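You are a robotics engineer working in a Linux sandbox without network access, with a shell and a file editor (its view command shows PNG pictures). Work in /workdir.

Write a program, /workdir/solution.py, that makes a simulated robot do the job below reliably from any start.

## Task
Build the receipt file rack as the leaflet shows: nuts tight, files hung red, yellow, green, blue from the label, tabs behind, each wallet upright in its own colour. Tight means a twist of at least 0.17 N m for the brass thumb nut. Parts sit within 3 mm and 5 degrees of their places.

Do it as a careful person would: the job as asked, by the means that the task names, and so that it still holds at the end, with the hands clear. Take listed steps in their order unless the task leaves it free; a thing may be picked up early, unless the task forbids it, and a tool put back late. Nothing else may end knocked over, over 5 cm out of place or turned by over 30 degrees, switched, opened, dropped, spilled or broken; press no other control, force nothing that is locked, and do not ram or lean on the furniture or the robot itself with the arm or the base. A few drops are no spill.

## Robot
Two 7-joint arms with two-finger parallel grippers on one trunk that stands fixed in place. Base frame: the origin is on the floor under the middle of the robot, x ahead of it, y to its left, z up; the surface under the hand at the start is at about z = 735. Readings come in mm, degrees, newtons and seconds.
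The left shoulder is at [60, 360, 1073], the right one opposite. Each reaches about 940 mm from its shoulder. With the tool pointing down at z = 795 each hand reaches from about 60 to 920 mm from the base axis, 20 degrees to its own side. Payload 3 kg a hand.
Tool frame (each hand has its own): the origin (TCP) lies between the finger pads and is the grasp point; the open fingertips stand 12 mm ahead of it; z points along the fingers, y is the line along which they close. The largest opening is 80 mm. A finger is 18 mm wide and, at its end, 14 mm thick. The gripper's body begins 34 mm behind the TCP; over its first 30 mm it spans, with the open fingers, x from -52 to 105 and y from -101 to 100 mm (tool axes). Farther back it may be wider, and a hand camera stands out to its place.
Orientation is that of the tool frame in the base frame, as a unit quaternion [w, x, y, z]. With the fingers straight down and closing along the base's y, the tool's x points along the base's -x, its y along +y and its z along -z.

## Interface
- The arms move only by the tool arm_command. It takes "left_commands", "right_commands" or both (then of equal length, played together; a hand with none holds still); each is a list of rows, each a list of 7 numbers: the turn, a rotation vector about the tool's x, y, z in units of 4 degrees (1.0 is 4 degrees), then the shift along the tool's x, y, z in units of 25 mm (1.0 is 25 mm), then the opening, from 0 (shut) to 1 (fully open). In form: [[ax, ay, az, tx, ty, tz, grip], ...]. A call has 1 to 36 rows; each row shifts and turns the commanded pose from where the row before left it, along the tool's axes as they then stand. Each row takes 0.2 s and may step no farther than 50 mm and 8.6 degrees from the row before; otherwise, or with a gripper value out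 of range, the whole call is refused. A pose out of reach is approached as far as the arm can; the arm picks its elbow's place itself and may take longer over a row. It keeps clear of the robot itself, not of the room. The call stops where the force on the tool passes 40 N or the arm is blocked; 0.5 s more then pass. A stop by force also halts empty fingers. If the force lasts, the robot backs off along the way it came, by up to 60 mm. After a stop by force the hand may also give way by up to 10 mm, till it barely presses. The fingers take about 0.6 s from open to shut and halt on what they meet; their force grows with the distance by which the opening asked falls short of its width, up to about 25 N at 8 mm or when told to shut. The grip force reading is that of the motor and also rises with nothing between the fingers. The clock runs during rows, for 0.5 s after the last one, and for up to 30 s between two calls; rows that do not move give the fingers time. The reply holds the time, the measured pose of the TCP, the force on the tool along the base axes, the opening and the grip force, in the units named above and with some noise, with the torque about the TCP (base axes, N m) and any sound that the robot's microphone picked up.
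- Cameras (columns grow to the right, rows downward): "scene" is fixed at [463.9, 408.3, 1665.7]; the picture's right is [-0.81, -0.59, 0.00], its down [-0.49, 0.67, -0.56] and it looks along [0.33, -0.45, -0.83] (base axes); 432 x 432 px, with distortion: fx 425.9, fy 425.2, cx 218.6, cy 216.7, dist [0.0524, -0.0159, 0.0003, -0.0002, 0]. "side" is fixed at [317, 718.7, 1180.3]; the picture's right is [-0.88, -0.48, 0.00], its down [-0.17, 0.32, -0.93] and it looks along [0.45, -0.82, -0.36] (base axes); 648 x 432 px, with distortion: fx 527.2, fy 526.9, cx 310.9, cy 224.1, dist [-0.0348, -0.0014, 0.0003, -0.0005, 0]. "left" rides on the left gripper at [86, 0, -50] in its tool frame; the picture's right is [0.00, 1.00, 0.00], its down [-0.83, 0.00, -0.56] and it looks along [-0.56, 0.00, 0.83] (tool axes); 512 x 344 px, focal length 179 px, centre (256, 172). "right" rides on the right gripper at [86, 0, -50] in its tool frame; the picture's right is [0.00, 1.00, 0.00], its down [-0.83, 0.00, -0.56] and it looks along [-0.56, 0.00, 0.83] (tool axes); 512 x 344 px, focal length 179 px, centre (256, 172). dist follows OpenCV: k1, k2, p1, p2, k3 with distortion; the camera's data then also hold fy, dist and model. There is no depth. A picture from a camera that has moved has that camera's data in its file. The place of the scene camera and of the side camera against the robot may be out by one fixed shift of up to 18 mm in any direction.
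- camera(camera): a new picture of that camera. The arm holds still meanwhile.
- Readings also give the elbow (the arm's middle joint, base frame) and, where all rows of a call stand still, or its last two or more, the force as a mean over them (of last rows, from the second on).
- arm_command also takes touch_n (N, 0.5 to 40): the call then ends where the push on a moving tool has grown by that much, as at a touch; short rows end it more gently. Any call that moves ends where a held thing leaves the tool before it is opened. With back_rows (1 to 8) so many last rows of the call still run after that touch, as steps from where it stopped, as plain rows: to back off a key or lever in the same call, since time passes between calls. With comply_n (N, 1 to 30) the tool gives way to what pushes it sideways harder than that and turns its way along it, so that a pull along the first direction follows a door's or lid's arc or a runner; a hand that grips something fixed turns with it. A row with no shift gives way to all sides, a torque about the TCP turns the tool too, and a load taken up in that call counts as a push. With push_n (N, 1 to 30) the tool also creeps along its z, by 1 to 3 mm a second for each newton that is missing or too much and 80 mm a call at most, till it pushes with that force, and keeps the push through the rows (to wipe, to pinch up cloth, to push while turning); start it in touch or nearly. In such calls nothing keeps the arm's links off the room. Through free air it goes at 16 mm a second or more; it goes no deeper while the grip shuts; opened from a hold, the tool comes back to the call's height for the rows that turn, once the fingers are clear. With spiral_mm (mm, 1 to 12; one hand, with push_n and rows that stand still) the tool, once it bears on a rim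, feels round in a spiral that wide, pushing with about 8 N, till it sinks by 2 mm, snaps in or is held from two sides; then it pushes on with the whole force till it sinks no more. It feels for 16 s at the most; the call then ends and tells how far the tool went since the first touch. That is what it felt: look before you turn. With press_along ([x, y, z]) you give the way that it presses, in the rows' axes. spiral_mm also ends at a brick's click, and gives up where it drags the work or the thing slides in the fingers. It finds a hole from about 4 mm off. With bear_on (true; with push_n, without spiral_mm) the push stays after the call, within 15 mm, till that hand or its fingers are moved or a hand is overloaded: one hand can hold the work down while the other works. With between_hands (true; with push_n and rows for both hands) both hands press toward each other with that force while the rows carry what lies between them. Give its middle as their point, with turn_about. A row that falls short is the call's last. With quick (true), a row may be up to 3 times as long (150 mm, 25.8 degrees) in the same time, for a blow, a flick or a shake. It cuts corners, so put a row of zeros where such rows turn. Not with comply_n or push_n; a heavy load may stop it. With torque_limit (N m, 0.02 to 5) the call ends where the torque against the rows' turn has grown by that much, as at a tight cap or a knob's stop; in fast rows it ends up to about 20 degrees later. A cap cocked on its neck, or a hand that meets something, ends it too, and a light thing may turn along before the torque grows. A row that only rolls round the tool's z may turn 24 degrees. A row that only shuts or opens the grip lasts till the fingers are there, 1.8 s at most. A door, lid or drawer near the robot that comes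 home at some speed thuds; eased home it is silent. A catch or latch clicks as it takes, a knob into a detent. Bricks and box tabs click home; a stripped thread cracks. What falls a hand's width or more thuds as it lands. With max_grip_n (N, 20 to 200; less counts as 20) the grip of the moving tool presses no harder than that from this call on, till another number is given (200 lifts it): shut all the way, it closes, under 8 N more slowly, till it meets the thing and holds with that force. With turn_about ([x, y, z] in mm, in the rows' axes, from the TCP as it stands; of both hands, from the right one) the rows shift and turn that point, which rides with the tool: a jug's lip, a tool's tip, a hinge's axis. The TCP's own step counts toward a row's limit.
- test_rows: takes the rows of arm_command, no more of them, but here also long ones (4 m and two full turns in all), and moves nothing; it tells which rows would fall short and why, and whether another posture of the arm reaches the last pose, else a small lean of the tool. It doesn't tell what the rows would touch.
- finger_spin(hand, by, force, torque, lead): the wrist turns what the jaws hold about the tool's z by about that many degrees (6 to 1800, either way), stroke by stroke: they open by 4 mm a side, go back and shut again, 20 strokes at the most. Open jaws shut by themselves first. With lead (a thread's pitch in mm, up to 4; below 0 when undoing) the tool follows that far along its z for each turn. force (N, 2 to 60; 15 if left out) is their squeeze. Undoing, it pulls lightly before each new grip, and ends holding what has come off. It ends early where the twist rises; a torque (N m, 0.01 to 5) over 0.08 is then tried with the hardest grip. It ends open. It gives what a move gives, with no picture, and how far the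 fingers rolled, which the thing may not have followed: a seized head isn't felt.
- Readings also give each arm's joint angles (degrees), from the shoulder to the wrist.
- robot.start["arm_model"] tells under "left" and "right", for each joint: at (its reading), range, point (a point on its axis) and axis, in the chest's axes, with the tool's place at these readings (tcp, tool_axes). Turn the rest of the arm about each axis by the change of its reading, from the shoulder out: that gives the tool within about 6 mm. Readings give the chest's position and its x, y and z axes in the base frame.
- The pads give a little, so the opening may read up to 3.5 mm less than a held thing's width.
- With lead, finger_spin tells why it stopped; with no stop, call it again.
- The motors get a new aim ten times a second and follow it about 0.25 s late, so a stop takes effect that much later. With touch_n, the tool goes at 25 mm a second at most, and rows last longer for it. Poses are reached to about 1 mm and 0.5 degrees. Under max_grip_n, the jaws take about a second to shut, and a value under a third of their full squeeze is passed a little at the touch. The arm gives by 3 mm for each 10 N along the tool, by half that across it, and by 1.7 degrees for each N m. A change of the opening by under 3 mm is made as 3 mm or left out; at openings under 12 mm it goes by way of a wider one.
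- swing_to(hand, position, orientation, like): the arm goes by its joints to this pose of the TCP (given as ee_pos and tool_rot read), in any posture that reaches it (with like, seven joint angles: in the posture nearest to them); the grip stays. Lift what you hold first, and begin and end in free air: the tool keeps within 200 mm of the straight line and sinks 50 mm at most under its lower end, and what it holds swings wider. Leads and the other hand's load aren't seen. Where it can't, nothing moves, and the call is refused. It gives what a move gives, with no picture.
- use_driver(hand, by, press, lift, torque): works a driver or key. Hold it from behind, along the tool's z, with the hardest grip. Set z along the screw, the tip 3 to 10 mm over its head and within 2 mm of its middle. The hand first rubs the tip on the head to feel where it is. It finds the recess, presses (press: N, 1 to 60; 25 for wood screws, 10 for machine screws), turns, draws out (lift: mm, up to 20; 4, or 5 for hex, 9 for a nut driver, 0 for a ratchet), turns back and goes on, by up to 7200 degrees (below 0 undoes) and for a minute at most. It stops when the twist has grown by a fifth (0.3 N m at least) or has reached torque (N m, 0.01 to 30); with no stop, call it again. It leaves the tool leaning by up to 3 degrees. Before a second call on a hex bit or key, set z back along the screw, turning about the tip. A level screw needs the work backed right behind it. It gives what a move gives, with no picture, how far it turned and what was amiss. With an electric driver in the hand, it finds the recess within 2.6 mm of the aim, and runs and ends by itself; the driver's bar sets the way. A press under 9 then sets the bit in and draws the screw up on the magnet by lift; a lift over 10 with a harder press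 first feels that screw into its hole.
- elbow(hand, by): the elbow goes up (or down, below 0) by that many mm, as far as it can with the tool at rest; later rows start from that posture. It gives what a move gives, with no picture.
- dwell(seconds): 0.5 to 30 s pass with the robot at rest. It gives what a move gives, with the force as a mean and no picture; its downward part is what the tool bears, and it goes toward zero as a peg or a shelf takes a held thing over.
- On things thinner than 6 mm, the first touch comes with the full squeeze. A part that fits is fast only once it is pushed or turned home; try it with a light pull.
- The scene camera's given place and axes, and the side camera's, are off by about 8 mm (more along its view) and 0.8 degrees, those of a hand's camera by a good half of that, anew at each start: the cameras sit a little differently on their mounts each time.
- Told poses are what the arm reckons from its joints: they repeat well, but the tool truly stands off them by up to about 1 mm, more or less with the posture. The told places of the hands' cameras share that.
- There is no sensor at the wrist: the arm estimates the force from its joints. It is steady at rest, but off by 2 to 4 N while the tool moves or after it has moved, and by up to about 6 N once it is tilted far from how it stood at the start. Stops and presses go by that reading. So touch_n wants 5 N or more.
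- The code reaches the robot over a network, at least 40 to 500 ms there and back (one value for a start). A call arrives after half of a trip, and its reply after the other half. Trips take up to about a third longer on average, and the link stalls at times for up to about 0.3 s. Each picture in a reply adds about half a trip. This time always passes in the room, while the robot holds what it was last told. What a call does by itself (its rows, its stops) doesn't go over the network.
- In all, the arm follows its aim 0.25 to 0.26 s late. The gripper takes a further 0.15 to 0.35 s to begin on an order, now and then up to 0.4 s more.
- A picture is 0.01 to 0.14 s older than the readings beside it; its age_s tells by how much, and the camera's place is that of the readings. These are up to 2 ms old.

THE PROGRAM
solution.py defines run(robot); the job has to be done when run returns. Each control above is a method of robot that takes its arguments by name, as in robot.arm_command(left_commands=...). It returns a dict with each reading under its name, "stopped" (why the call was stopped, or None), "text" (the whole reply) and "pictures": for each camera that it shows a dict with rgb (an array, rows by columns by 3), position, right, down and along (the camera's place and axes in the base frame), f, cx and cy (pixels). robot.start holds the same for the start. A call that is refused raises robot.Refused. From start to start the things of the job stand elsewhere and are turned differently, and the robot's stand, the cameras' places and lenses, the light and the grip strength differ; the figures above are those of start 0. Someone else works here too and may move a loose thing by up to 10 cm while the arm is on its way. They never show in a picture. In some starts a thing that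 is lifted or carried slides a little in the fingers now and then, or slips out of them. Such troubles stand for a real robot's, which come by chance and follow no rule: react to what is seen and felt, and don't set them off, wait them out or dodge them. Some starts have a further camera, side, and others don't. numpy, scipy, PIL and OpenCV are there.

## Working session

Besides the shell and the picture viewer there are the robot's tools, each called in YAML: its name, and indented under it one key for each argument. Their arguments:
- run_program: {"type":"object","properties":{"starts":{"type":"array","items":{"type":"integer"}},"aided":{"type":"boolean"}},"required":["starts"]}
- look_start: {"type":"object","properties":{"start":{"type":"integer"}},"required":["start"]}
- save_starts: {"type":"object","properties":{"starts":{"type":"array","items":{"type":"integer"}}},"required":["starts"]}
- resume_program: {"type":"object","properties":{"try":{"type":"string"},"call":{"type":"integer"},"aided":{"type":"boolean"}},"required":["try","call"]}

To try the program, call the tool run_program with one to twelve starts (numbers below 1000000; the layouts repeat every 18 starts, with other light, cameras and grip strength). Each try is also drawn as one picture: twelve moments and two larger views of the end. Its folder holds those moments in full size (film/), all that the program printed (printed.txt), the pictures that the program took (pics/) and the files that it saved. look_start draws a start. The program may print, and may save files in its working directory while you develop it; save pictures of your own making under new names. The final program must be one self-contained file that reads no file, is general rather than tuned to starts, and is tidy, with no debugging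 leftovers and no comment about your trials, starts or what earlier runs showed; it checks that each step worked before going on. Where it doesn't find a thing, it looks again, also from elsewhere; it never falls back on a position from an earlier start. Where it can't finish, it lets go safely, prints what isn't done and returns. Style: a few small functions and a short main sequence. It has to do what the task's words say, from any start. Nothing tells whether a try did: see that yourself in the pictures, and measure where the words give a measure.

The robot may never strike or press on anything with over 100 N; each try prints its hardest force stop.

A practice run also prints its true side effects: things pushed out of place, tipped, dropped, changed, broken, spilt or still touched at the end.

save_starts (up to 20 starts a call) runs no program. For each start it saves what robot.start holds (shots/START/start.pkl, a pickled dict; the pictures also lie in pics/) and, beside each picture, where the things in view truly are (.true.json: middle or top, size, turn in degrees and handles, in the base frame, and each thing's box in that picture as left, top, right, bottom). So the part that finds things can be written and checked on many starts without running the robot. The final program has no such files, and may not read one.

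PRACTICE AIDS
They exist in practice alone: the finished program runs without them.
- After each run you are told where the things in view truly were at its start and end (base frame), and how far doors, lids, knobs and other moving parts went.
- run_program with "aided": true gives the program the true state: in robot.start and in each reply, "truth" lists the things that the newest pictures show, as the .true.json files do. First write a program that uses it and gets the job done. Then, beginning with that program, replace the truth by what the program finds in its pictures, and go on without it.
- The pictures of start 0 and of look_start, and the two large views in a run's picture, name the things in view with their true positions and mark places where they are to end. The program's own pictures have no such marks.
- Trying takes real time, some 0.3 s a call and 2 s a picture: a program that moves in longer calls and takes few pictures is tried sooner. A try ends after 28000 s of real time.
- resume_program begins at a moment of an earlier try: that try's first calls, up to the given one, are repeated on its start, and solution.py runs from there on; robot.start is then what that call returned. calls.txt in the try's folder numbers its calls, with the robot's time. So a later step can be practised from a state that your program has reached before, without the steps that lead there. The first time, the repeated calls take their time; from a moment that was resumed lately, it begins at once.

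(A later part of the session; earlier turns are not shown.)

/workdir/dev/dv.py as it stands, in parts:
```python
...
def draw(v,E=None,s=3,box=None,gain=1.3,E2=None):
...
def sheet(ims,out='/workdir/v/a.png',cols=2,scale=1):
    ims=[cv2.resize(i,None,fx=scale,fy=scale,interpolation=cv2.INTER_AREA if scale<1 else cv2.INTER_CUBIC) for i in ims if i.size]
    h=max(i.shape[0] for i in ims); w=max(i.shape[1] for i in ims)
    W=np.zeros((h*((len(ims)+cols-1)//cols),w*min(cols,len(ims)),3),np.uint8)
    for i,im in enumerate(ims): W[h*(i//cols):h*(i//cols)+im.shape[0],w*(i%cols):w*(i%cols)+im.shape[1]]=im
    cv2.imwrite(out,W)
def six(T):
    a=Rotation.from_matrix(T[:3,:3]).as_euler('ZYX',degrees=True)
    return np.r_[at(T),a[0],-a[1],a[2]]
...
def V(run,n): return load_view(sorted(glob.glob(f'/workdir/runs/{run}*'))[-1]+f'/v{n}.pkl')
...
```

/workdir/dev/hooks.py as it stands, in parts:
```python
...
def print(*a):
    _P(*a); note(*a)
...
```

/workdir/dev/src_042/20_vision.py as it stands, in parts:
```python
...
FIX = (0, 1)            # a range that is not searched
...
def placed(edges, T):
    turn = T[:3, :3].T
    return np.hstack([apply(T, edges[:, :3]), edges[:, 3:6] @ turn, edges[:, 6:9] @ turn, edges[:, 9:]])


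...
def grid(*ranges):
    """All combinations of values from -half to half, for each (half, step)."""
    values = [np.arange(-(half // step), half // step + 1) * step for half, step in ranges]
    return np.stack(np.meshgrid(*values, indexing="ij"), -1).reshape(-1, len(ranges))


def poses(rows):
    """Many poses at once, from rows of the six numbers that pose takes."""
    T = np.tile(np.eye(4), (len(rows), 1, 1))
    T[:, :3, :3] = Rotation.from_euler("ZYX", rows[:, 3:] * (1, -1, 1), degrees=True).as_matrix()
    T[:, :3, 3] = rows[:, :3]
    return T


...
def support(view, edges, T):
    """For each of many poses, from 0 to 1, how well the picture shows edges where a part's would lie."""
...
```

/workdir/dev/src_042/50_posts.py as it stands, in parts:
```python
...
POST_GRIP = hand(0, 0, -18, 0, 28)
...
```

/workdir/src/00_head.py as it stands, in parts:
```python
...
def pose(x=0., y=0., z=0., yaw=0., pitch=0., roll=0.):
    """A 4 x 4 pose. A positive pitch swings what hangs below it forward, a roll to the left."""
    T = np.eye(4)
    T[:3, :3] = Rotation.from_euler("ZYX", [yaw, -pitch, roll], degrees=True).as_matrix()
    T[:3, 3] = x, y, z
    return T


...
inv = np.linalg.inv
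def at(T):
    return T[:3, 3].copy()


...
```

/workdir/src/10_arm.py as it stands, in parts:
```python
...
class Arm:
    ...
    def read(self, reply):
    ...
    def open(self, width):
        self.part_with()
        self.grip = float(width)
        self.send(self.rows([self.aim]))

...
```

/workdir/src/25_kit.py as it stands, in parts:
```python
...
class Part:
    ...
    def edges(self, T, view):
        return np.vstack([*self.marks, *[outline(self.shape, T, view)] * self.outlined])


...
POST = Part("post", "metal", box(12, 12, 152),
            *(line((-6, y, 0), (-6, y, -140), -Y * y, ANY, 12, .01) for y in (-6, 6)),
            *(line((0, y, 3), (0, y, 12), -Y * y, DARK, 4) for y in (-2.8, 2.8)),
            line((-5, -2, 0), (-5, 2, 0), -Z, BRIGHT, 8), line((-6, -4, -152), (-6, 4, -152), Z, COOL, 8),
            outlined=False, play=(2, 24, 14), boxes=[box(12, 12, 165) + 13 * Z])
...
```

```bash
cd /workdir && cat src/85_strays.py src/90_main.py
```

```text
# ---------------------------------------------------------------- finding a part that has slipped

FLIPS = [pose(), pose(yaw=180), pose(pitch=180), pose(roll=180)]
FLATS = [*FILES.values(), *WALLETS.values()]

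# Turns about its middle that leave a part as good as it was.
TURNS = {WEIGHT: FLIPS, RAIL: FLIPS, **dict.fromkeys((POST, NUT), [pose(yaw=yaw) for yaw in range(0, 360, 15)]),
         **dict.fromkeys(FILES.values(), FLIPS[:1]), **dict.fromkeys(WALLETS.values(), FLIPS[:2])}

# What tells a part's top from its bottom: the stud, the collar, the tab and the label.
BOSSES = {POST: prism(circle(0, 3, ANY, 8)[:, :2], 13) + 13 * Z,
          NUT: prism(circle(0, 6.5, ANY, 12)[:, :2], 3.5) - 10.5 * Z,
          **{FILES[colour]: box(44.5, 2, 22) + (1.31 * place, 14, 22) for colour, place in PLACES.items()},
          **dict.fromkeys(WALLETS.values(), box(53, 11, 12) - 5 * Z)}
POST_FACE = Part("post", "bright metal", box(1, 12, 152))       # a fallen post's other faces only mirror the ground


def look_from(job, arm, ideal, things):
    """A view from the free place that is nearest to an ideal one."""
    for shift in sorted(grid((200, 25), (100, 25), (100, 25)) + (-200, 0, 100), key=np.linalg.norm):
        for stand in (hand(*ideal + shift, 0, pitch) for pitch in (0, 15)):
            way = fits(job, arm, stand, 80, things, 12) and route(job, arm, arm.aim, stand, 80, things)
            if way:
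                arm.move(*way, stand)
                return arm.look()
    raise Trouble("no place is free to look from")


def survey(job, point, rise, *more):
    """Three views of a point from about that high above it, with known parts of a like colour masked."""
    arm, things = job.use(job.left if point[1] > job.kit[1, 3] else job.right), np.array([*obstacles(job), *more])
    arm.grip = 80.
    views = [look_from(job, arm, point + vec(-back, aside, 0) * (20 + rise / 4) + (20, 0, rise), things)
             for back, aside in ((0, -1), (1.2, 0), (0, 1))]
    alike = (job.part.colour, "yellow") if job.part is NUT else (job.part.colour,)
    for view in views:
        view.blocks = [(part.bulk, T) for part, T in job.others() if part.colour in alike]
        view.blocks += [(LEAFLET, job.kit), (TABLE_FRONT, job.kit), (LABEL, job.base)] * ("metal" in alike)
    return views


def match(views, part, guess, radius):
    """The pose within a radius of a guess at which a part best explains the views, and whether it does so well."""
    rng, shape, size = np.random.default_rng(0), part.shape - at(part.middle), np.ptp(part.shape, axis=(0, 1))
    likes, sharps = [view.likeness(part.colour) for view in views], [view.sharpness() for view in views]
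    centre, lever = guess @ part.middle, np.sqrt(size @ size - size ** 2)[::-1] / 115
    spots = (*at(centre)[:2], MAT + 90) + grid((radius, radius / 50), (radius, radius / 50), (96, 4))
    chance = np.prod([view.pick(like, spots) for view, like in zip(views, likes)], 0).astype(float) ** 2 + 1e-12
    T = np.tile(centre, (40000, 1, 1))
    T[1:, :3, 3] = rng.choice(spots, len(T) - 1, p=chance / chance.sum())
    T[10000:, :3, :3] = Rotation.random(len(T) - 10000, rng).as_matrix()
    for step in np.geomspace(min(12, size.max() / 8), .7, 16):
        full, plain = np.mean([fill(view, like, shape, T, max(2, step), 3) for view, like in zip(views, likes)], 0)
        edged = np.mean([np.subtract(*fill(view, sharp, shape, T, 0, 3)) for view, sharp in zip(views, sharps)], 0)
        corners = spread(T, shape.reshape(-1, 3))
        beyond = np.maximum((500, -2000, MAT - 12) - corners, corners - (950, 2000, 1100)).clip(0).max((1, 2))
        order = np.argsort(beyond / 20 + .4 * np.abs(T[:, 2, :3]).sum(1) - full - plain - 2 * full * edged
                           + np.linalg.norm(T[:, :2, 3] - at(centre)[:2], axis=1) / 1000)
        kept, plain = T[order[:max(10, int(step * 20))]], plain[order[0]]
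        noise = 2 * step * rng.standard_normal((1500, 6)) * rng.random((1500, 6)) ** 2 / np.r_[1, 1, 1, lever]
        T = np.concatenate([kept, rng.choice(kept, len(noise)) @ poses(noise)])
    T, edges = kept[0], [outline(shape, kept[0], view) for view in views]
    x, share = fit(views, lambda x, view: placed(edges[views.index(view)], T @ pose(*x)),
                   np.r_[2, 2, 2, np.minimum(2 / lever, 2)], (3, 2, 1.5))
    note("match", part.name, [view.call for view in views], six(T @ pose(*x)), full[order[0]], plain, share)  #dev
    return T @ pose(*x) @ inv(part.middle), plain > .4 and share > .45


def middle_of(job):
    return at(job.loose @ job.part.middle)


def variants(part, T, turns):
    return [T @ part.middle @ turn @ inv(part.middle) for turn in turns]


def face_up(T):
    """The pose of a fallen post, rolled about its length till its x points up."""
    return T @ pose(yaw=np.degrees(np.arctan2(T[2, 1], T[2, 0])))


def hunt(job, aside):
    """Finds the part in work, however it lies, about where it was last or aside from there."""
    def unlikely(T):
        moves = np.linalg.norm((apply(T, part.shape[1]) - apply(job.loose, part.shape[1]))[:, :2], axis=1).mean()
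        if part not in BOSSES:
            return moves
        if part is NUT and abs(T[2, 2]) > .9:
            return np.abs(obstacles(job)[..., 2].max((1, 2)) - apply(T, (0, 0, -7))[2] + 7).min()
        return moves - 2000 * np.mean([support(view, outline(BOSSES[part], T, view), T[None]) for view in views[:3]])

    part, views = job.part, survey(job, vec(*middle_of(job)[:2], MAT + 30) + aside, 250)
    T, found = match(views, part, moved(job.loose, aside), 200)
    if found and part in (POST, NUT):
        views = survey(job, at(T @ part.middle), 70, apply(T, part.bulk)) + views
        if part is POST and abs(T[2, 2]) < .65:
            T, found = match(views, POST_FACE, face_up(T) @ pose(6), 50)
            T = face_up(T) @ pose(-6)
        else:
            T, found = match(views, part, T, 25)
    if found:
        note("flips", vec(*map(unlikely, variants(part, T, FLIPS))))  #dev
        T = min(variants(part, T, FLIPS), key=unlikely)
        job.loose = min(variants(part, T, TURNS[part]), key=lambda T: angle(T, job.origin))
        note("hunted", part.name, six(job.loose), tilt_of(job.loose))  #dev
    return found


# ---------------------------------------------------------------- putting a part that has slipped to rights

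BENCH = pose(-188, -270, -22)       # a free place on the mat

# Where a part may be pinched.
HANDLES = {WEIGHT: [(x, 0, -6) for x in (0, -25, 25)], RAIL: [(x, 0, 0) for x in range(-60, 61, 30)],
           POST: [(0, 0, z) for z in range(-12, -150, -32)], NUT: [(0, 0, 0), (0, 0, -5)],
           **dict.fromkeys(FILES.values(), [(x, 0, -8) for x in (-42, 0, 42)]
                           + [(x, 0, z) for x in (-84, 84) for z in (-8, -40, -70)]),
           **dict.fromkeys(WALLETS.values(), [(-37, 0, -8), (0, 0, 0), (37, 0, -8)]
                           + [(x, 0, z) for x in (-74, 74) for z in (-8, -40, -70, -128)])}


def resting(part, place, *turn):
    """The pose of a part that is turned in some way and rests with its middle above a place."""
    T = pose(0, 0, 0, *turn) @ inv(part.middle)
    return place @ moved(T, (0, 0, -apply(T, part.bulk)[..., 2].min()))


def homes(job):
    """Groups of poses for the part in work: first those from which it can be taken on, then the stages before."""
    part, front = job.part, job.kit @ pose(-185, 0, -14)
    if part is WEIGHT:
        return [[resting(part, job.kit @ BENCH @ pose(23))]]
    if part is RAIL:
        return [[resting(part, front @ pose(-5), 90)]]
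    if part is POST:
        return [[resting(part, place, yaw, 90) for yaw in (90, -90)] for place in (job.kit @ BENCH, job.base @ pose(-55))]
    if part is NUT:
        return [[resting(part, job.kit @ HANDOVER @ pose(z=-14), 0, pitch) for pitch in {tilt, -tilt}]
                for tilt in (0, 25, 38, 112, 180)]
    side, pitches = (1, [(0,)]) if part in FILES.values() else (-1, [(0,), (90, -90)])
    return [[resting(part, place, yaw, pitch) for yaw in (-70, 70) for pitch in group]
            for group in pitches for place in (job.kit @ pose(-185, 270 * side, -22), front)]


def ready(job):
    """Whether the usual steps can go on from where the part in work is."""
    part, T, things, (x, y, z) = job.part, job.loose, obstacles(job), at(inv(job.kit) @ job.loose)
    if tilt_of(T) > (12 if part is NUT else 4):
        return False
    if part is WEIGHT:
        return abs(z - 8) < 3 and x < -80 and y < -150 or distance(T, job.base @ pose(*POCKET + (0, 0, 14))) < 3
    if part is POST:
        return any(fits(job, arm, T @ POST_GRIP, 40, things) for arm in (job.left, job.right))
    if part is RAIL:
        return abs(z + 8) < 3 and abs(y) < 25 and abs(abs(yaw_of(T)) - 90) < 10
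    if part is NUT:
        return x < -140 and y > -30 and len(free_turns(job, job.left, T)) > 1 or z > NUT_TOP - 4
    if abs(y) < 20 and z > FILE_TOP - 4:
        return True
    return (fits(job, job.left, T @ file_grip(part), 13, things) if part in FILES.values()
            else fits(job, job.right, T @ WALLET_GRIP, 28, things))


def put_down(arm, way, end):
    arm.move(*way, moved(end, (0, 0, 22)), step=25, turn=6)
    arm.feel(moved(end, (0, 0, -8)), 5, 2)
    arm.open(arm.width + 14)
    arm.glide(arm.aim @ pose(z=-35))


def put_back(job, arm):
    """Gets rid of the held part: at a home if there is a way, and else on what lies below."""
    stands = [resting(POST, place, yaw) for place in (job.kit @ BENCH, job.base @ pose(-40)) for yaw in (0, -90, 90)]
    for home in stands if job.part is POST else sum(homes(job), []):
        end = holding_at(arm, home)
        way = route(job, arm, arm.aim, end, round(arm.width), obstacles(job), arm.load)
        if way and arm.follows(*way, end):
            return put_down(arm, way, end)
    try:
        arm.feel(moved(arm.aim, (0, 0, MAT - arm.aim[2, 3])))
    finally:
        arm.open(arm.width + 14)


def grips(job, group):
    """The ways to put the part at one of some homes, easiest first: the home, the part's pose and the hand's in it."""
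    part, choices = job.part, []
    most, step, backs = ((120, 76), 15, (0, 4)) if part in FLATS else ((46, 46), 5, (0, 4, 8, 12))
    leans = [pose(0, 0, 0, yaw, pitch) for yaw in (0, 180) for pitch in range(-180, 180, step)]
    for home, lean in ((home, lean) for home in group for lean in leans if tilt_of(home @ lean) < most[1]):
        for T in (T for T in variants(part, job.loose, TURNS[part]) if tilt_of(T @ lean) < most[0]):
            cost = sum(tilt_of(end) + (yaw_of(end) / 20) ** 2 for end in (T @ lean, home @ lean)) + 90 * abs(T[2, 1])
            choices += [(cost + np.linalg.norm(handle - at(part.middle)) / 6 + 2 * back, home, T,
                         moved(lean, handle) @ DOWN @ pose(z=-back)) for handle in HANDLES[part] for back in backs]
    return [choice[1:] for choice in sorted(choices, key=lambda choice: choice[0])]


def pinch(job, arm, way, T, grip):
    """Comes along the fingers to a part that lies anyhow, and takes hold."""
    arm.grip = job.part.thickness + 12
    arm.move(*way, T @ grip @ pose(z=-35), within=1.5)
    if arm.feel(T @ grip, 6, 3) and distance(arm.aim, T @ grip) > 3:
        raise Trouble(f"the fingers came down on the {job.part.name}")
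    arm.shut(job.part.thickness, inv(T) @ arm.aim)


def solid(part, T, margin=0):
    return apply(T, swollen(part.shape if part in FLATS else part.bulk, margin))


def room_for(job, arm, T, grip, things):
    """Whether the open hand has room to come along the fingers to a grip."""
    things = np.array([*things, solid(job.part, T)])
    return all(fits(job, arm, T @ grip @ pose(z=z), job.part.thickness + 12, things) for z in (0, -18, -35))


def transfer(job):
    """Takes the part as it lies and puts it down at the first home to which one grip leads; tells whether any did."""
    part, things, opening = job.part, obstacles(job), job.part.thickness + 12
    for group in homes(job):
        if any(distance(T, home) < 30 and angle(T, home) < 28 and (part is not NUT or tilt_of(home) > 45)
               for T in variants(part, job.loose, TURNS[part]) for home in group):
            break
        for home, T, grip in grips(job, group):
            for arm in (job.right, job.left):
                start, end = T @ grip, home @ grip
                if not (fits(job, arm, end, opening, things) and room_for(job, arm, T, grip, things)):
                    continue
                carry = route(job, arm, start, end, opening, things, inv(grip))
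                way = carry and route(job, arm, arm.aim, start @ pose(z=-35), opening, np.array([*things, solid(part, T)]))
                if way and arm.follows(*way, start, *carry, end):
                    note("transfer", arm.name, six(start @ DOWN), six(end @ DOWN), at(grip), carry[0][2, 3])  #dev
                    pinch(job, arm, way, T, grip)
                    put_down(arm, carry, holding_at(arm, home))
                    return True
    return False


def slideways(job, things):
    """The shifts by which the part can be slid, best first.

    A file or wallet that lies flat has to stand out over the table's edge; anything else needs room for a grip.
    """
    def cost(shift):
        if part in FLATS and tilt_of(job.loose) > 60:
            return np.hypot(3 * (x + shift[0] - front), abs(y + shift[1]) - 250)
        room = sum(any(room_for(job, arm, moved(T, shift), grip, things) for arm in (job.left, job.right))
                   for _, T, grip in choices[::len(choices) // 120 + 1])
        return np.abs(shift) @ (.4, .8, 0) + (-100 * min(room + 3, 9) if room else x + shift[0])

    part, shifts, (x, y, _) = job.part, [], apply(inv(job.kit), middle_of(job))
    body, front = solid(part, job.loose, -2), -222 if part in FLATS else -190
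    underside = body[..., 2].max() - np.ptp(part.shape, axis=(0, 1)).min() + 5
    fences = np.array([thing for thing in things if thing[..., 2].max() > underside and not collide(body, thing)])
    for way in (pose(yaw=yaw)[:3, 0] for yaw in range(0, 360, 15)):
        for shift in np.outer(range(15, 330, 12), way):
            if collide(body + shift, fences) or x + shift[0] < front or abs(y + shift[1]) > max(400, abs(y) + 1):
                break
            shifts.append(shift)
    choices = [choice for group in homes(job)[:2 if part in FLATS else None] for choice in grips(job, group)]
    return sorted(shifts, key=cost)


def touches(job):
    """Poses in which the shut fingertips touch the part's upper face, the handiest first."""
    T, half = job.loose @ job.part.middle, np.ptp(job.part.shape, axis=(0, 1)) / 2
    up = np.eye(3)[np.argmax(np.abs(T[2, :3]))]
    spots = np.unique(grid(*3 * [(1, .5)]) * np.abs(half - 16) * (1 - up), axis=0) + up * half * np.sign(T[2, :3])
    tools = [hand(*point, *turn) @ pose(z=-12.5) for point in apply(T, spots)
             for turn in grid((90, 45), (20, 20), (20, 20))]
    return sorted(tools, key=lambda tool: tilt_of(tool @ DOWN) + abs(yaw_of(tool)) / 10
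                  + np.linalg.norm(at(tool) - at(T) - .3 * half.max() * X) / 2)


def slide(job):
    """Slides the part under the shut fingertips to where it is easier to take. The hand comes in from there."""
    things = obstacles(job)
    everything = np.array([*things, solid(job.part, job.loose)])
    starts = [(arm, tool) for tool in touches(job) for arm in (job.right, job.left)
              if fits(job, arm, moved(tool, (0, 0, 8)), 0, things, 4)]
    for shift in slideways(job, things) if starts else ():
        for arm, tool in starts[::len(starts) // 60 + 1]:
            low, high = ([moved(tool, along + rise * Z) for along in (shift, 0)] for rise in (8, 28))
            way = (low[0][0, 3] > job.kit[0, 3] - 205 and passable(job, arm, *low, 0, things, 4)
                   and passable(job, arm, *high, 0, everything, 3) and route(job, arm, arm.aim, high[0], 0, everything))
            if way and arm.follows(*way, *high, tool, low[0]):
                note("slide", arm.name, six(tool @ DOWN), shift)  #dev
                arm.grip = 0.
                arm.move(*way, *high, step=25, within=1.5)
                arm.feel(moved(tool, (0, 0, -12)), 5, 2)
                arm.press(arm.aim, 7)
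                job.loose = moved(job.loose, shift)
                arm.press(moved(arm.aim, shift), 7)
                return arm.glide(high[0])
    raise Trouble(f"the {job.part.name} lies where the hands cannot get at it")


def on_bench(job):
    """Whether the post lies across the mat, with room for the hand at its top."""
    x, y, z = apply(inv(job.kit @ BENCH), middle_of(job))
    return -24 < x < 9 and abs(y) < 70 and z < 10 and abs(job.loose[1, 2]) > .99


def erect_post(job, arm):
    """Takes the lying post near its top with the hand leaning one way, and stands it up by leaning the other way."""
    T, grip = face_up(job.loose) @ pose(yaw=180), hand(0, 0, -22, 0, 60) @ pose(z=-11.5)
    pinch(job, arm, [raised(T @ grip, 1000)], T, grip)
    end = holding_at(arm, resting(POST, job.kit @ BENCH @ pose(0, 30), -90))
    put_down(arm, (raised(arm.aim, MAT + 175), raised(end, MAT + 175)), end)


def free_hands(job):
    """Lets go of what is held and takes both hands away."""
    for arm in (job.left, job.right):
        arm.aim = arm.tool
        if arm.holding:
            put_back(job, arm)
        arm.open(min(80, arm.width + 8))
        park(arm)


def recover(job, aside):
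    """Finds the part in work and makes it ready for the usual steps."""
    for _ in range(8):
        found = hunt(job, aside)
        if ready(job) and (found or not aside.any()):
            job.loose = pose(*at(job.loose), yaw_of(job.loose))
            return
        if not found:
            raise Trouble(f"the {job.part.name} is nowhere in sight")
        for arm in (job.left, job.right):
            park(arm)
        if job.part is POST and on_bench(job):
            erect_post(job, job.right)
        elif not transfer(job):
            slide(job)
        aside = 0 * aside
    raise Trouble(f"the {job.part.name} cannot be put to rights")


# ---------------------------------------------------------------- the job

def steps(job):
    """The leaflet's steps: what each is called, the part that it fits, its function and that one's arguments."""
    return [("checking the left camera", None, calibrate, job.left),
            ("checking the right camera", None, calibrate, job.right),
            ("drawing the base forward", None, draw_base),
            ("finding the parts", None, take_stock),
            ("the weight", WEIGHT, set_weight),
            ("the far left post", POST, set_post, FAR_LEFT),
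            ("the near left post", POST, set_post, NEAR_LEFT),
            ("the near right post", POST, set_post, NEAR_RIGHT),
            ("the far right post", POST, set_post, FAR_RIGHT),
            ("the right rail", RAIL, set_rail, job.right),
            ("the left rail", RAIL, set_rail, job.left),
            ("the far left nut", NUT, set_nut, FAR_LEFT),
            ("the near left nut", NUT, set_nut, NEAR_LEFT),
            ("the far right nut", NUT, set_nut, FAR_RIGHT),
            ("the near right nut", NUT, set_nut, NEAR_RIGHT),
            *((f"the {part.name}", part, set_file) for part in FILES.values()),
            *((f"the {part.name}", part, set_wallet) for part in WALLETS.values())]


def issue(job, part):
    """Takes the next part of a kind off the stock; the weight and the nuts lie loose before the rows."""
    kept = [index for index, (other, _) in enumerate(job.stock) if other is part]
    if kept:
        return job.stock.pop(kept[0])[1]
    return job.kit @ (pose(-150, -330, 8) if part is WEIGHT else pose(-170, 290, -8))


def attempt(job, name, part, step, *arguments):
    """Does a step, several times over if need be, and tells whether it worked."""
    job.part = part
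    job.origin = job.loose = None if part is None else issue(job, part)
    for turn, aside in enumerate((0, 0, 0, -160, 0, 160, 0, -380, 0)):
        try:
            if turn:
                free_hands(job)
            if turn and part is not None:
                recover(job, aside * Y)
            seat = step(job, *arguments)
            job.fitted += [(part, seat)] * (part is not None)
            return True
        except (Trouble, job.robot.Refused) as trouble:
            print(f"{name}: {trouble}")
            report(job)  #dev
    return False


def withdraw(job):
    for _ in range(4):
        try:
            return free_hands(job)
        except (Trouble, job.robot.Refused) as trouble:
            print(f"taking the hands away: {trouble}")


def run(robot):
    job = Job(robot)
    todo = steps(job)
    while todo and attempt(job, *todo[0]):
        todo.pop(0)
    withdraw(job)
    print("Not done: " + ", ".join(step[0] for step in todo) if todo else "The rack is built.")
```

```bash
cd /workdir && cat dev/hooks.py dev/cfg.py dev/dv.py dev/env.py dev/build.sh dev/sum.sh; cat /tmp/a.py; ls -la /tmp/posts.pkl
```

```text
# ---- dev hooks
import traceback, time as _time
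RESUME=None; AT=None; FIRST=None; LAST=None; VERBOSE=False; STOPLEN=60
def experiment(job): pass
def before(job,i,step): pass
CALLS=[0]; _LOG=open('log.txt','w'); _P=print; _ELB=open('elbow.txt','w')
def note(*a):
    _P(f'[{CALLS[0]}]',*[np.round(x,2) if isinstance(x,(float,np.floating,np.ndarray)) else x for x in a],file=_LOG,flush=True)
def print(*a):
    _P(*a); note(*a)
class Counted:
    def __init__(s,r): s._r=r; s.start=r.start; s.Refused=r.Refused; s.last=r.start; s.truth={}
    def __getattr__(s,n):
        f=getattr(s._r,n)
        def g(**k):
            CALLS[0]+=1
            s.last=f(**k); return s.last
        return g
_send=Arm.send; DROP=[None,'']
def _logged(self,rows,**o):
    aim=self.aim
    if DROP[0] is not None and self.holding and not o and (DROP[1] in self.job.part.name):
        k=int(DROP[0]); DROP[0]-=len(rows)
        if k<len(rows) and k<34:
            DROP[0]=None; note('INJECT',self.job.part.name,k,len(rows))
            cut=[list(r) for r in rows[:k+3]]; cut+=[[0]*7 for _ in range(k+3-len(cut))]
            for r in cut[k:k+2]: r[6]=min(1,(self.holding+10)/80)
            self.robot.arm_command(**{self.name+'_commands':cut}); rows=[[0]*7]+rows[k+3:]
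            try: _send(self,rows[:1])
            except Trouble: self.aim=self.tool; raise
        else: DROP[0]=max(0,DROP[0])
    try: return _send(self,rows,**o)
    finally:
        r=self.robot.last
        print_=_P; print_(CALLS[0],self.name[0],six(self.tool@DOWN).round(0),'elbow',np.round(r[self.name+'_elbow']),'j',np.round(r[self.name+'_joint angles']),file=_ELB,flush=True)
        if VERBOSE or o or r['stopped']:
            note(' ',self.name[0],len(rows),' '.join(f'{k}={v}' for k,v in o.items() if k!='press_along'),'at',at(self.tool),'err',at(self.tool)-at(aim),turn_of(self.tool@inv(aim)).round(1),'f',self.force,'t',self.torque,'w',self.width,(r['stopped'] or '').replace('the force on the tool changed by as much as was asked','TOUCH').replace('stopped in ','')[:STOPLEN])
        extra=[l for l in r['text'].split('\n') if l.strip() and not l.startswith(('time_s','left_','right_','chest','left joints','right joints','stops so far','hardest press')) and l[:40] not in (r['stopped'] or '')]
        if extra: note('   TEXT',' | '.join(extra)[:400])
Arm.send=_logged
_look=Arm.look
def _kept(self,*a,**k):
    v=_look(self,*a,**k); v.call=CALLS[0]
    d=dict(v.__dict__); d['rgb']=d['rgb'].astype(np.float16)
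    pickle.dump(dict(view=d,truth=self.robot.last.get('truth')),open(f'v{CALLS[0]}.pkl','wb'))
    return v
Arm.look=_kept
def report(job):
    note('  where',' <- '.join(f'{f.name}:{f.lineno}' for f in traceback.extract_tb(sys.exc_info()[2])[::-1][:7]))
    try:
        for a in (job.left,job.right): note('REPORT',a.name,six(a.tool@DOWN).round(0),a.holding)
        r=job.robot.camera(camera='scene'); cv2.imwrite(f'scene{CALLS[0]}.png',r['pictures']['scene']['rgb'][...,::-1])
        pickle.dump(r.get('truth'),open(f'truth{CALLS[0]}.pkl','wb'))
        if job.part is not None: note('TRUTH',[(t['centre'],t['yaw'],t['tilt']) for t in r.get('truth') or [] if all(w in t['name'] for w in job.part.name.split())])
    except Exception as e: note('report failed',repr(e))
def save(job,name):
    job.right.send(job.right.rows([job.right.aim]))
    st=dict(calls=CALLS[0],job={k:v for k,v in job.__dict__.items() if k not in('robot','left','right')},
            arms={h:{k:v for k,v in getattr(job,h).__dict__.items() if k not in('robot','job','view')} for h in('left','right')})
    _pk(open(f'ck_{name}.pkl','wb')).dump(st); note('== checkpoint',name,'call',CALLS[0],'t',job.robot.last['time_s'])
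def run(robot):
    robot=Counted(robot)
    if RESUME:
        st=_upk(open('/workdir/runs/'+RESUME+'.pkl','rb')).load(); CALLS[0]=st['calls']
        job=Job.__new__(Job); job.__dict__.update(st['job']); job.robot=robot
        for h in('left','right'):
            a=Arm.__new__(Arm); a.__dict__.update(st['arms'][h]); a.robot=robot; a.job=job; a.joints=robot.start[h+'_joint angles']; setattr(job,h,a)
        if AT:
            CALLS[0]=AT
            for a in (job.left,job.right): a.read(robot.start); a.aim=a.tool; a.grip=a.width; a.holding=False
    else: job=Job(robot)
    try:
        S=steps(job)
        if FIRST!='-':
            for i in range(FIRST or 0,len(S) if LAST is None else LAST+1):
                before(job,i,S[i])
                if i>18 and not any(p is FILES[S[i][1].colour] for p,_ in job.fitted): continue
                if not attempt(job,*S[i]):
                    print('NOT DONE',S[i][0])
                    if i<15: break
                    withdraw(job); job.stock.append((job.part,job.loose))
                save(job,str(i))
            if LAST is None: withdraw(job)
        experiment(job)
    except Exception as e:
        note(' <- '.join(f'{f.name}:{f.lineno}' for f in traceback.extract_tb(e.__traceback__)[::-1][:6])); print('FAILED',repr(e)); report(job)
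    save(job,'end')
RESUME='054_start86/ck_11'; AT=404; FIRST='-'; VERBOSE=True
def experiment(job):
    mode=int(open('/workdir/dev/mode.txt').read()); open('/workdir/dev/mode.txt','w').write(str(mode+1)); note('mode',mode)
    job.part=NUT; job.base=pose(771.61,13.42,765.99,.06); arm=job.left; arm.grip=0.
    dx,dy,turn=[(1.4,1.,0),(1.4,1.,16)][mode]
    socket=NEAR_LEFT; stud=socket+(-1.43+dx,-1.18+dy,0); slid=-.17
    def hold(height, share):
        return moved(wrench(job, arm, stud, NUT_TOP + THREAD + height, share, LEAN), (0, 0, slid))
    arm.move(hold(5,0),within=1)
    arm.feel(hold(-2,0),5,2)
    if turn: arm.press(about(at(arm.aim), -Z * turn) @ arm.aim, 6)
    arm.look()
    arm.glide(moved(arm.aim,(0,0,7)),step=2); arm.look()
# dev helpers (appended after the src files)
import pickle, os, sys, glob
np.set_printoptions(precision=2,suppress=True,linewidth=200)
def load_view(f,mount=np.zeros(6)):
    d=pickle.load(open(f,'rb'))
    if 'view' in d:
        v=View.__new__(View); v.__dict__.update(d['view']); v.rgb=v.rgb.astype(np.float32); v.blocks=[]; return v
    T=np.eye(4); T[:3,:3]=d['R']; T[:3,3]=d['p']
    return View(d['pic'],mount,np.ones(3),T,80.)
def draw(v,E=None,s=3,box=None,gain=1.3,E2=None):
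    im=cv2.resize(np.clip(v.rgb[...,::-1]*gain,0,255).astype(np.uint8),None,fx=s,fy=s,interpolation=cv2.INTER_CUBIC)
    for F,col in ((E,(0,255,255)),(E2,(255,0,255))):
        if F is None: continue
        u=v.project(F[:,:3]); ok=v.shows(F[:,:3])
        for p,o in zip(u,ok):
            if np.abs(p).max()<2000: cv2.circle(im,tuple(int(round(c*16)) for c in (p+.5)*s-.5),16,col if o else (0,0,255),-1,cv2.LINE_AA,4)
    if box is not None:
        u=v.project(E[:,:3])
        lo=(np.clip(u.min(0)-box,0,None).astype(int)*s).astype(int); hi=((u.max(0)+box).astype(int)*s).astype(int)
        im=im[lo[1]:hi[1],lo[0]:hi[0]]
    return np.ascontiguousarray(im[::-1,::-1])
def sheet(ims,out='/workdir/v/a.png',cols=2,scale=1):
    ims=[cv2.resize(i,None,fx=scale,fy=scale,interpolation=cv2.INTER_AREA if scale<1 else cv2.INTER_CUBIC) for i in ims if i.size]
    h=max(i.shape[0] for i in ims); w=max(i.shape[1] for i in ims)
    W=np.zeros((h*((len(ims)+cols-1)//cols),w*min(cols,len(ims)),3),np.uint8)
    for i,im in enumerate(ims): W[h*(i//cols):h*(i//cols)+im.shape[0],w*(i%cols):w*(i%cols)+im.shape[1]]=im
    cv2.imwrite(out,W)
def six(T):
    a=Rotation.from_matrix(T[:3,:3]).as_euler('ZYX',degrees=True)
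    return np.r_[at(T),a[0],-a[1],a[2]]
def note(*a): print(*[np.round(x,2) if isinstance(x,(float,np.floating,np.ndarray)) else x for x in a])
def V(run,n): return load_view(sorted(glob.glob(f'/workdir/runs/{run}*'))[-1]+f'/v{n}.pkl')
class _pk(pickle.Pickler):
    def persistent_id(s,o): return o.name if isinstance(o,Part) else None
class _upk(pickle.Unpickler):
    def persistent_load(s,n):
        L=[p for g in list(globals().values()) for p in (g.values() if isinstance(g,dict) else g if isinstance(g,list) else [g]) if isinstance(p,Part)]
        return [p for p in L if p.name==n][0]
def CK(run,n): return _upk(open(sorted(glob.glob(f'/workdir/runs/{run}*'))[-1]+f'/ck_{n}.pkl','rb')).load()
import glob as _g
for _f in sorted(_g.glob('/workdir/src/*.py'))+['/workdir/dev/dv.py']:
    exec(compile(open(_f).read(),_f,'exec'))
#!/bin/bash
cd /workdir
if [ "$1" = final ]; then cat src/*.py | grep -v '#dev$' | python3 -c "import sys; print(sys.stdin.read().rstrip())" > solution.py
else cat src/*.py dev/dv.py dev/hooks.py dev/cfg.py > solution.py; fi
python3 -m py_compile solution.py && wc -l solution.py
#!/bin/bash
# summary of all runs of a batch: dev/sum.sh 036
cd /workdir
for d in runs/$1*; do echo "### $d  $(grep -c checkpoint $d/log.txt) ck; $(grep checkpoint $d/log.txt | tail -1 | sed 's/.*call/call/')"; grep "${4:-LOST\|FAILED\|^\[[0-9]*\] \(the\|checking\|drawing\|finding\|withdrawing\) .*: \|passed its limit\|blocked\|leant\|hunted\|transfer [lr]}" $d/log.txt | sed 's/  */ /g' | cut -c1-${2:-150} | head -${3:-12}; done
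exec(open('/workdir/dev/env.py').read())
import re
from types import SimpleNamespace as NS
cases=[]
for d in sorted(glob.glob('runs/0[345]*_start*')):
    if int(d[5:8])<37 or not os.path.exists(d+'/log.txt'): continue
    prev=-99
    for m in re.finditer(r'\[(\d+)\] sight post \d+ \[(.*?)\] (\S+)',open(d+'/log.txt').read()):
        n=int(m[1])
        if n-prev>11 and os.path.exists(f'{d}/v{n}.pkl'): cases.append((d[5:],n,vec(*map(float,m[2].split())),float(m[3])))
        prev=n
print(len(cases)); pickle.dump(cases,open('/tmp/posts.pkl','wb'))
out=[]
def note(*a): out.append(a)
def run(c,play):
    v=V(c[0],c[1]); POST.play=play
    arm=NS(look=lambda:v,tool=v.tool,load=inv(POST_GRIP))
    try: sight(NS(part=POST),arm)
    except Trouble: pass
    return out[-1][3],out[-1][4],v
ims=[]
for c in cases:
    a,sa,v=run(c,(2,24,14)); b,sb,v=run(c,(2,34,14))
    if np.abs(a-b).max()>1 or abs(b[2])>3 or abs(b[4])>3 or sb<.65 or v.opening<10:
        print(c[0],c[1],a,round(sa,2),b,round(sb,2),v.opening)
        T=v.tool@inv(POST_GRIP)@pose(*b); im=draw(v,placed(POST.edges(T,v),T),1.5)[:,300:470].copy(); cv2.putText(im,f'{c[0][-2:]} {c[1]}',(5,20),0,.6,(0,255,255),1); ims.append(im)
sheet(ims,cols=11)
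-rw-r--r-- 1 agent agent 24717 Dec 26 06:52 /tmp/posts.pkl
```

```bash
cd /workdir && cat > /tmp/b.py <<'E'
exec(open('/workdir/dev/env.py').read())
cs=[('054_start82',152),('054_start87',156),('054_start84',151),('054_start89',201),('037_start28',191),('037_start22',180),('054_start83',150),('037_start25',98)]
ims=[]
for c in cs:
    v=V(*c); T=v.tool@inv(POST_GRIP)
    print(c,v.opening,six(T))
    im=draw(v,placed(POST.edges(T,v),T),3,gain=1.2)[:,640:900].copy(); cv2.putText(im,f'{c[0][-2:]} {c[1]}',(5,20),0,.6,(0,255,255),1); ims.append(im)
sheet(ims,cols=8)
E
python3 /tmp/b.py
```

```text
('054_start82', 152) 11.4 [691.28 103.71 944.05  -0.28   0.49   0.31]
('054_start87', 156) 11.5 [853.54 104.25 941.74  -0.19  -0.12   0.17]
('054_start84', 151) 11.7 [689.44  56.86 942.56   0.39   0.02  -0.33]
('054_start89', 201) 4.4 [ 690.49 -128.84  942.87    0.14    0.13    0.08]
('037_start28', 191) 13.0 [853.75 -94.3  930.35   0.11   0.49  -0.5 ]
('037_start22', 180) 10.9 [ 854.07 -146.18  931.18   -0.22    0.13    0.06]
('054_start83', 150) 11.3 [690.94 103.97 943.93   0.11   0.02  -0.03]
('037_start25', 98) 11.8 [690.65 121.71 931.01   0.    -0.23   0.  ]
```

View /workdir/v/a.png

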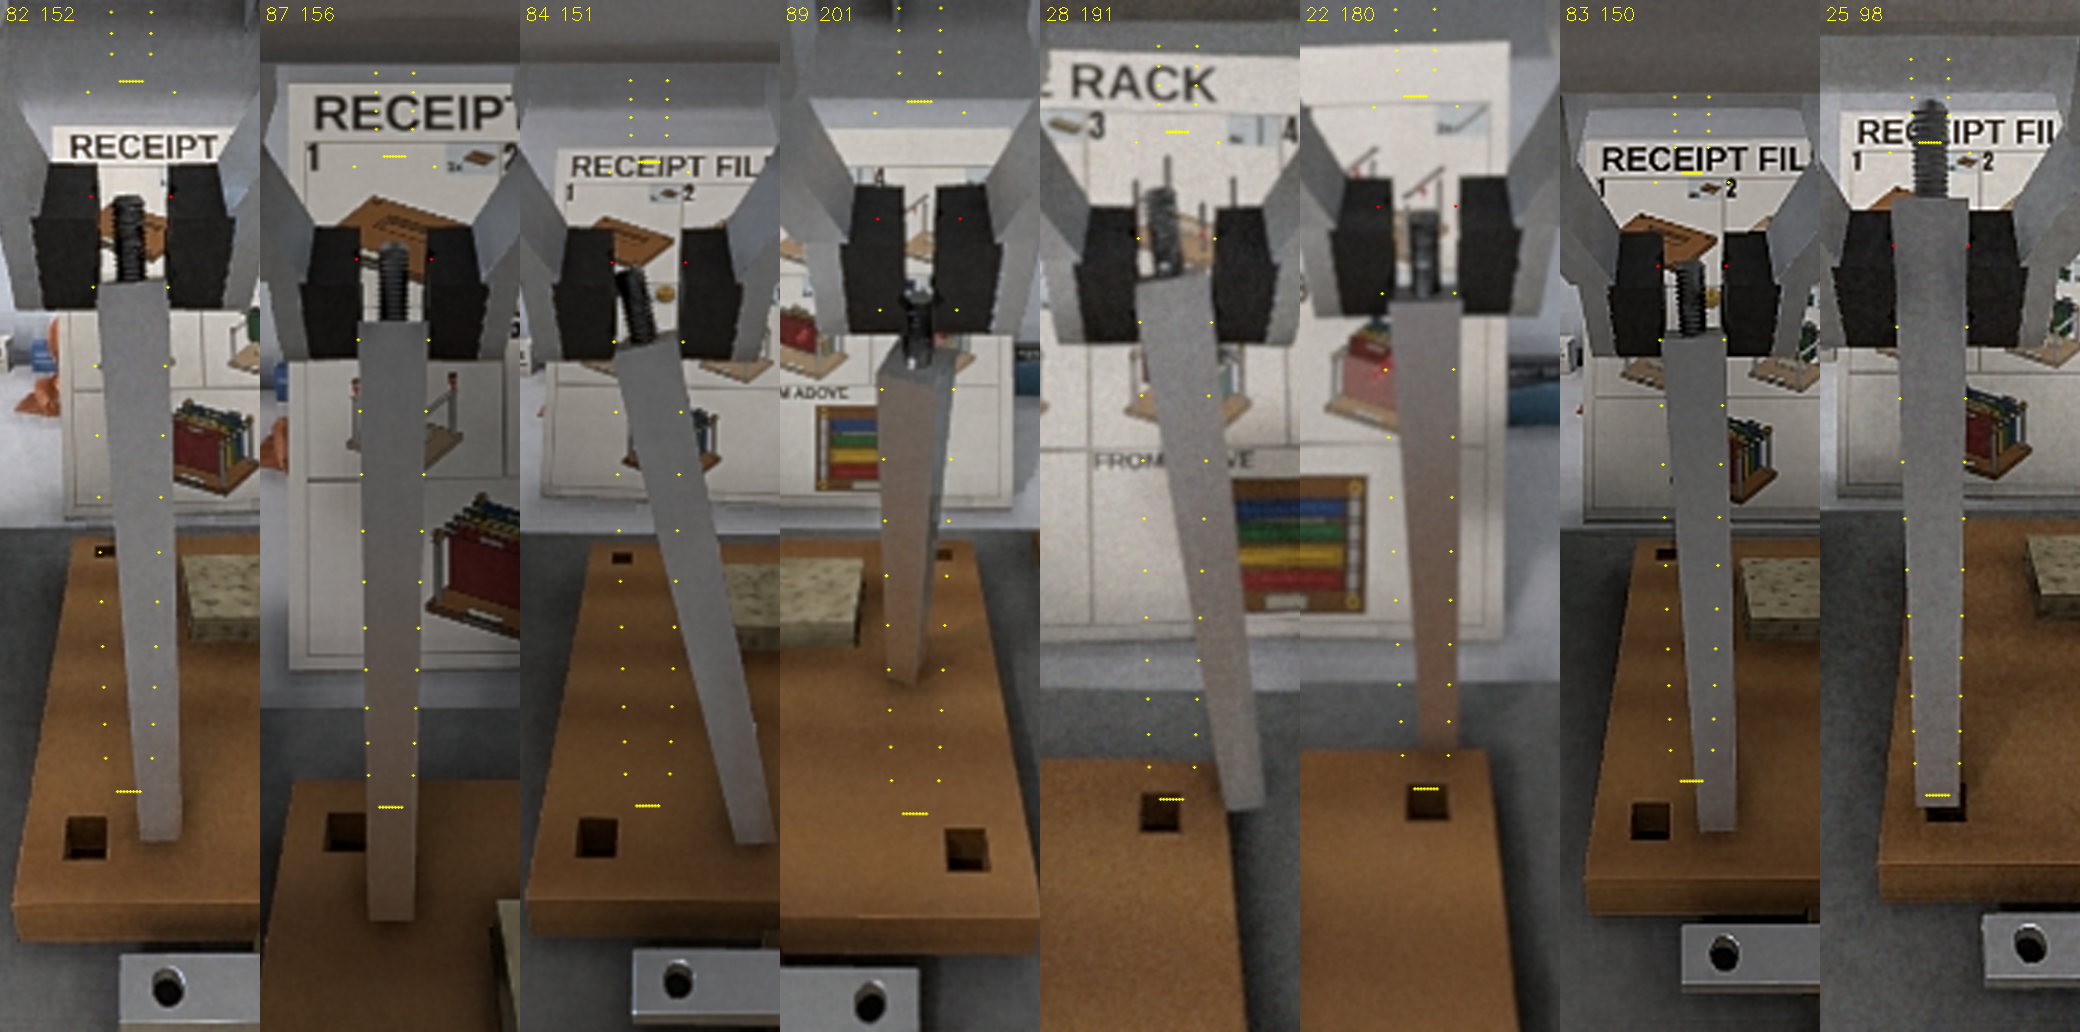

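```bash
cd /workdir && cat > /tmp/b.py <<'E'
exec(open('/workdir/dev/env.py').read())
cs=[('054_start82',152),('054_start87',156),('054_start84',151),('054_start89',201),('037_start28',191),('037_start22',180),('054_start83',150),('037_start25',98)]
ims=[]
pivot=pose(*at(POST_GRIP))
for c in cs:
    v=V(*c); T0=v.tool@inv(POST_GRIP)
    G=grid((3,1),(1,.5),(20,.5),FIX,FIX,FIX)+(0,0,-16,0,0,0)
    T=T0@pivot@poses(G)@inv(pivot)
    E=POST.edges(T0,v)
    s=support(v,E[24:40],T); i=np.argmax(s)
    T1=T[i]
    G2=grid(FIX,FIX,FIX,FIX,(16,.5),(10,.33))
    T=T1@pose(z=-G[i][2])@pivot@poses(G2)@inv(pivot)@pose(z=G[i][2])
    s2=support(v,E,T); j=np.argmax(s2)
    print(c,G[i][:3],s[i].round(2),G2[j][4:],s2[j].round(2), 'nominal',support(v,E[24:40],T0[None]).round(2))
    T=T[j]
    im=draw(v,placed(POST.edges(T,v),T),3,gain=1.2)[:,640:900].copy(); cv2.putText(im,f'{c[0][-2:]} {c[1]}',(5,20),0,.6,(0,255,255),1); ims.append(im)
sheet(ims,cols=8)
E
python3 /tmp/b.py
```

```text
('054_start82', 152) [ -3.    0.5 -25.5] 0.84 [ 2.   -3.63] 0.73 nominal [0.1]
('054_start87', 156) [  3.   0. -24.] 0.8 [-7.5  0. ] 0.67 nominal [0.08]
('054_start84', 151) [  2.    1.  -27.5] 0.54 [-5.    8.91] 0.35 nominal [0.07]
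('054_start89', 201) [  1.    0.5 -19.5] 0.49 [ 2.5 -6.6] 0.35 nominal [0.45]
('037_start28', 191) [ -3.    1.  -19.5] 0.61 [ 4.5  -8.91] 0.69 nominal [0.13]
('037_start22', 180) [  1.  -1. -28.] 0.79 [ 7.   -0.99] 0.59 nominal [0.03]
('054_start83', 150) [  3.    0.  -26.5] 0.86 [-0.5  -2.97] 0.75 nominal [0.46]
('037_start25', 98) [ 3.   0.5 -7. ] 0.81 [-1.   -0.33] 0.73 nominal [0.26]
```

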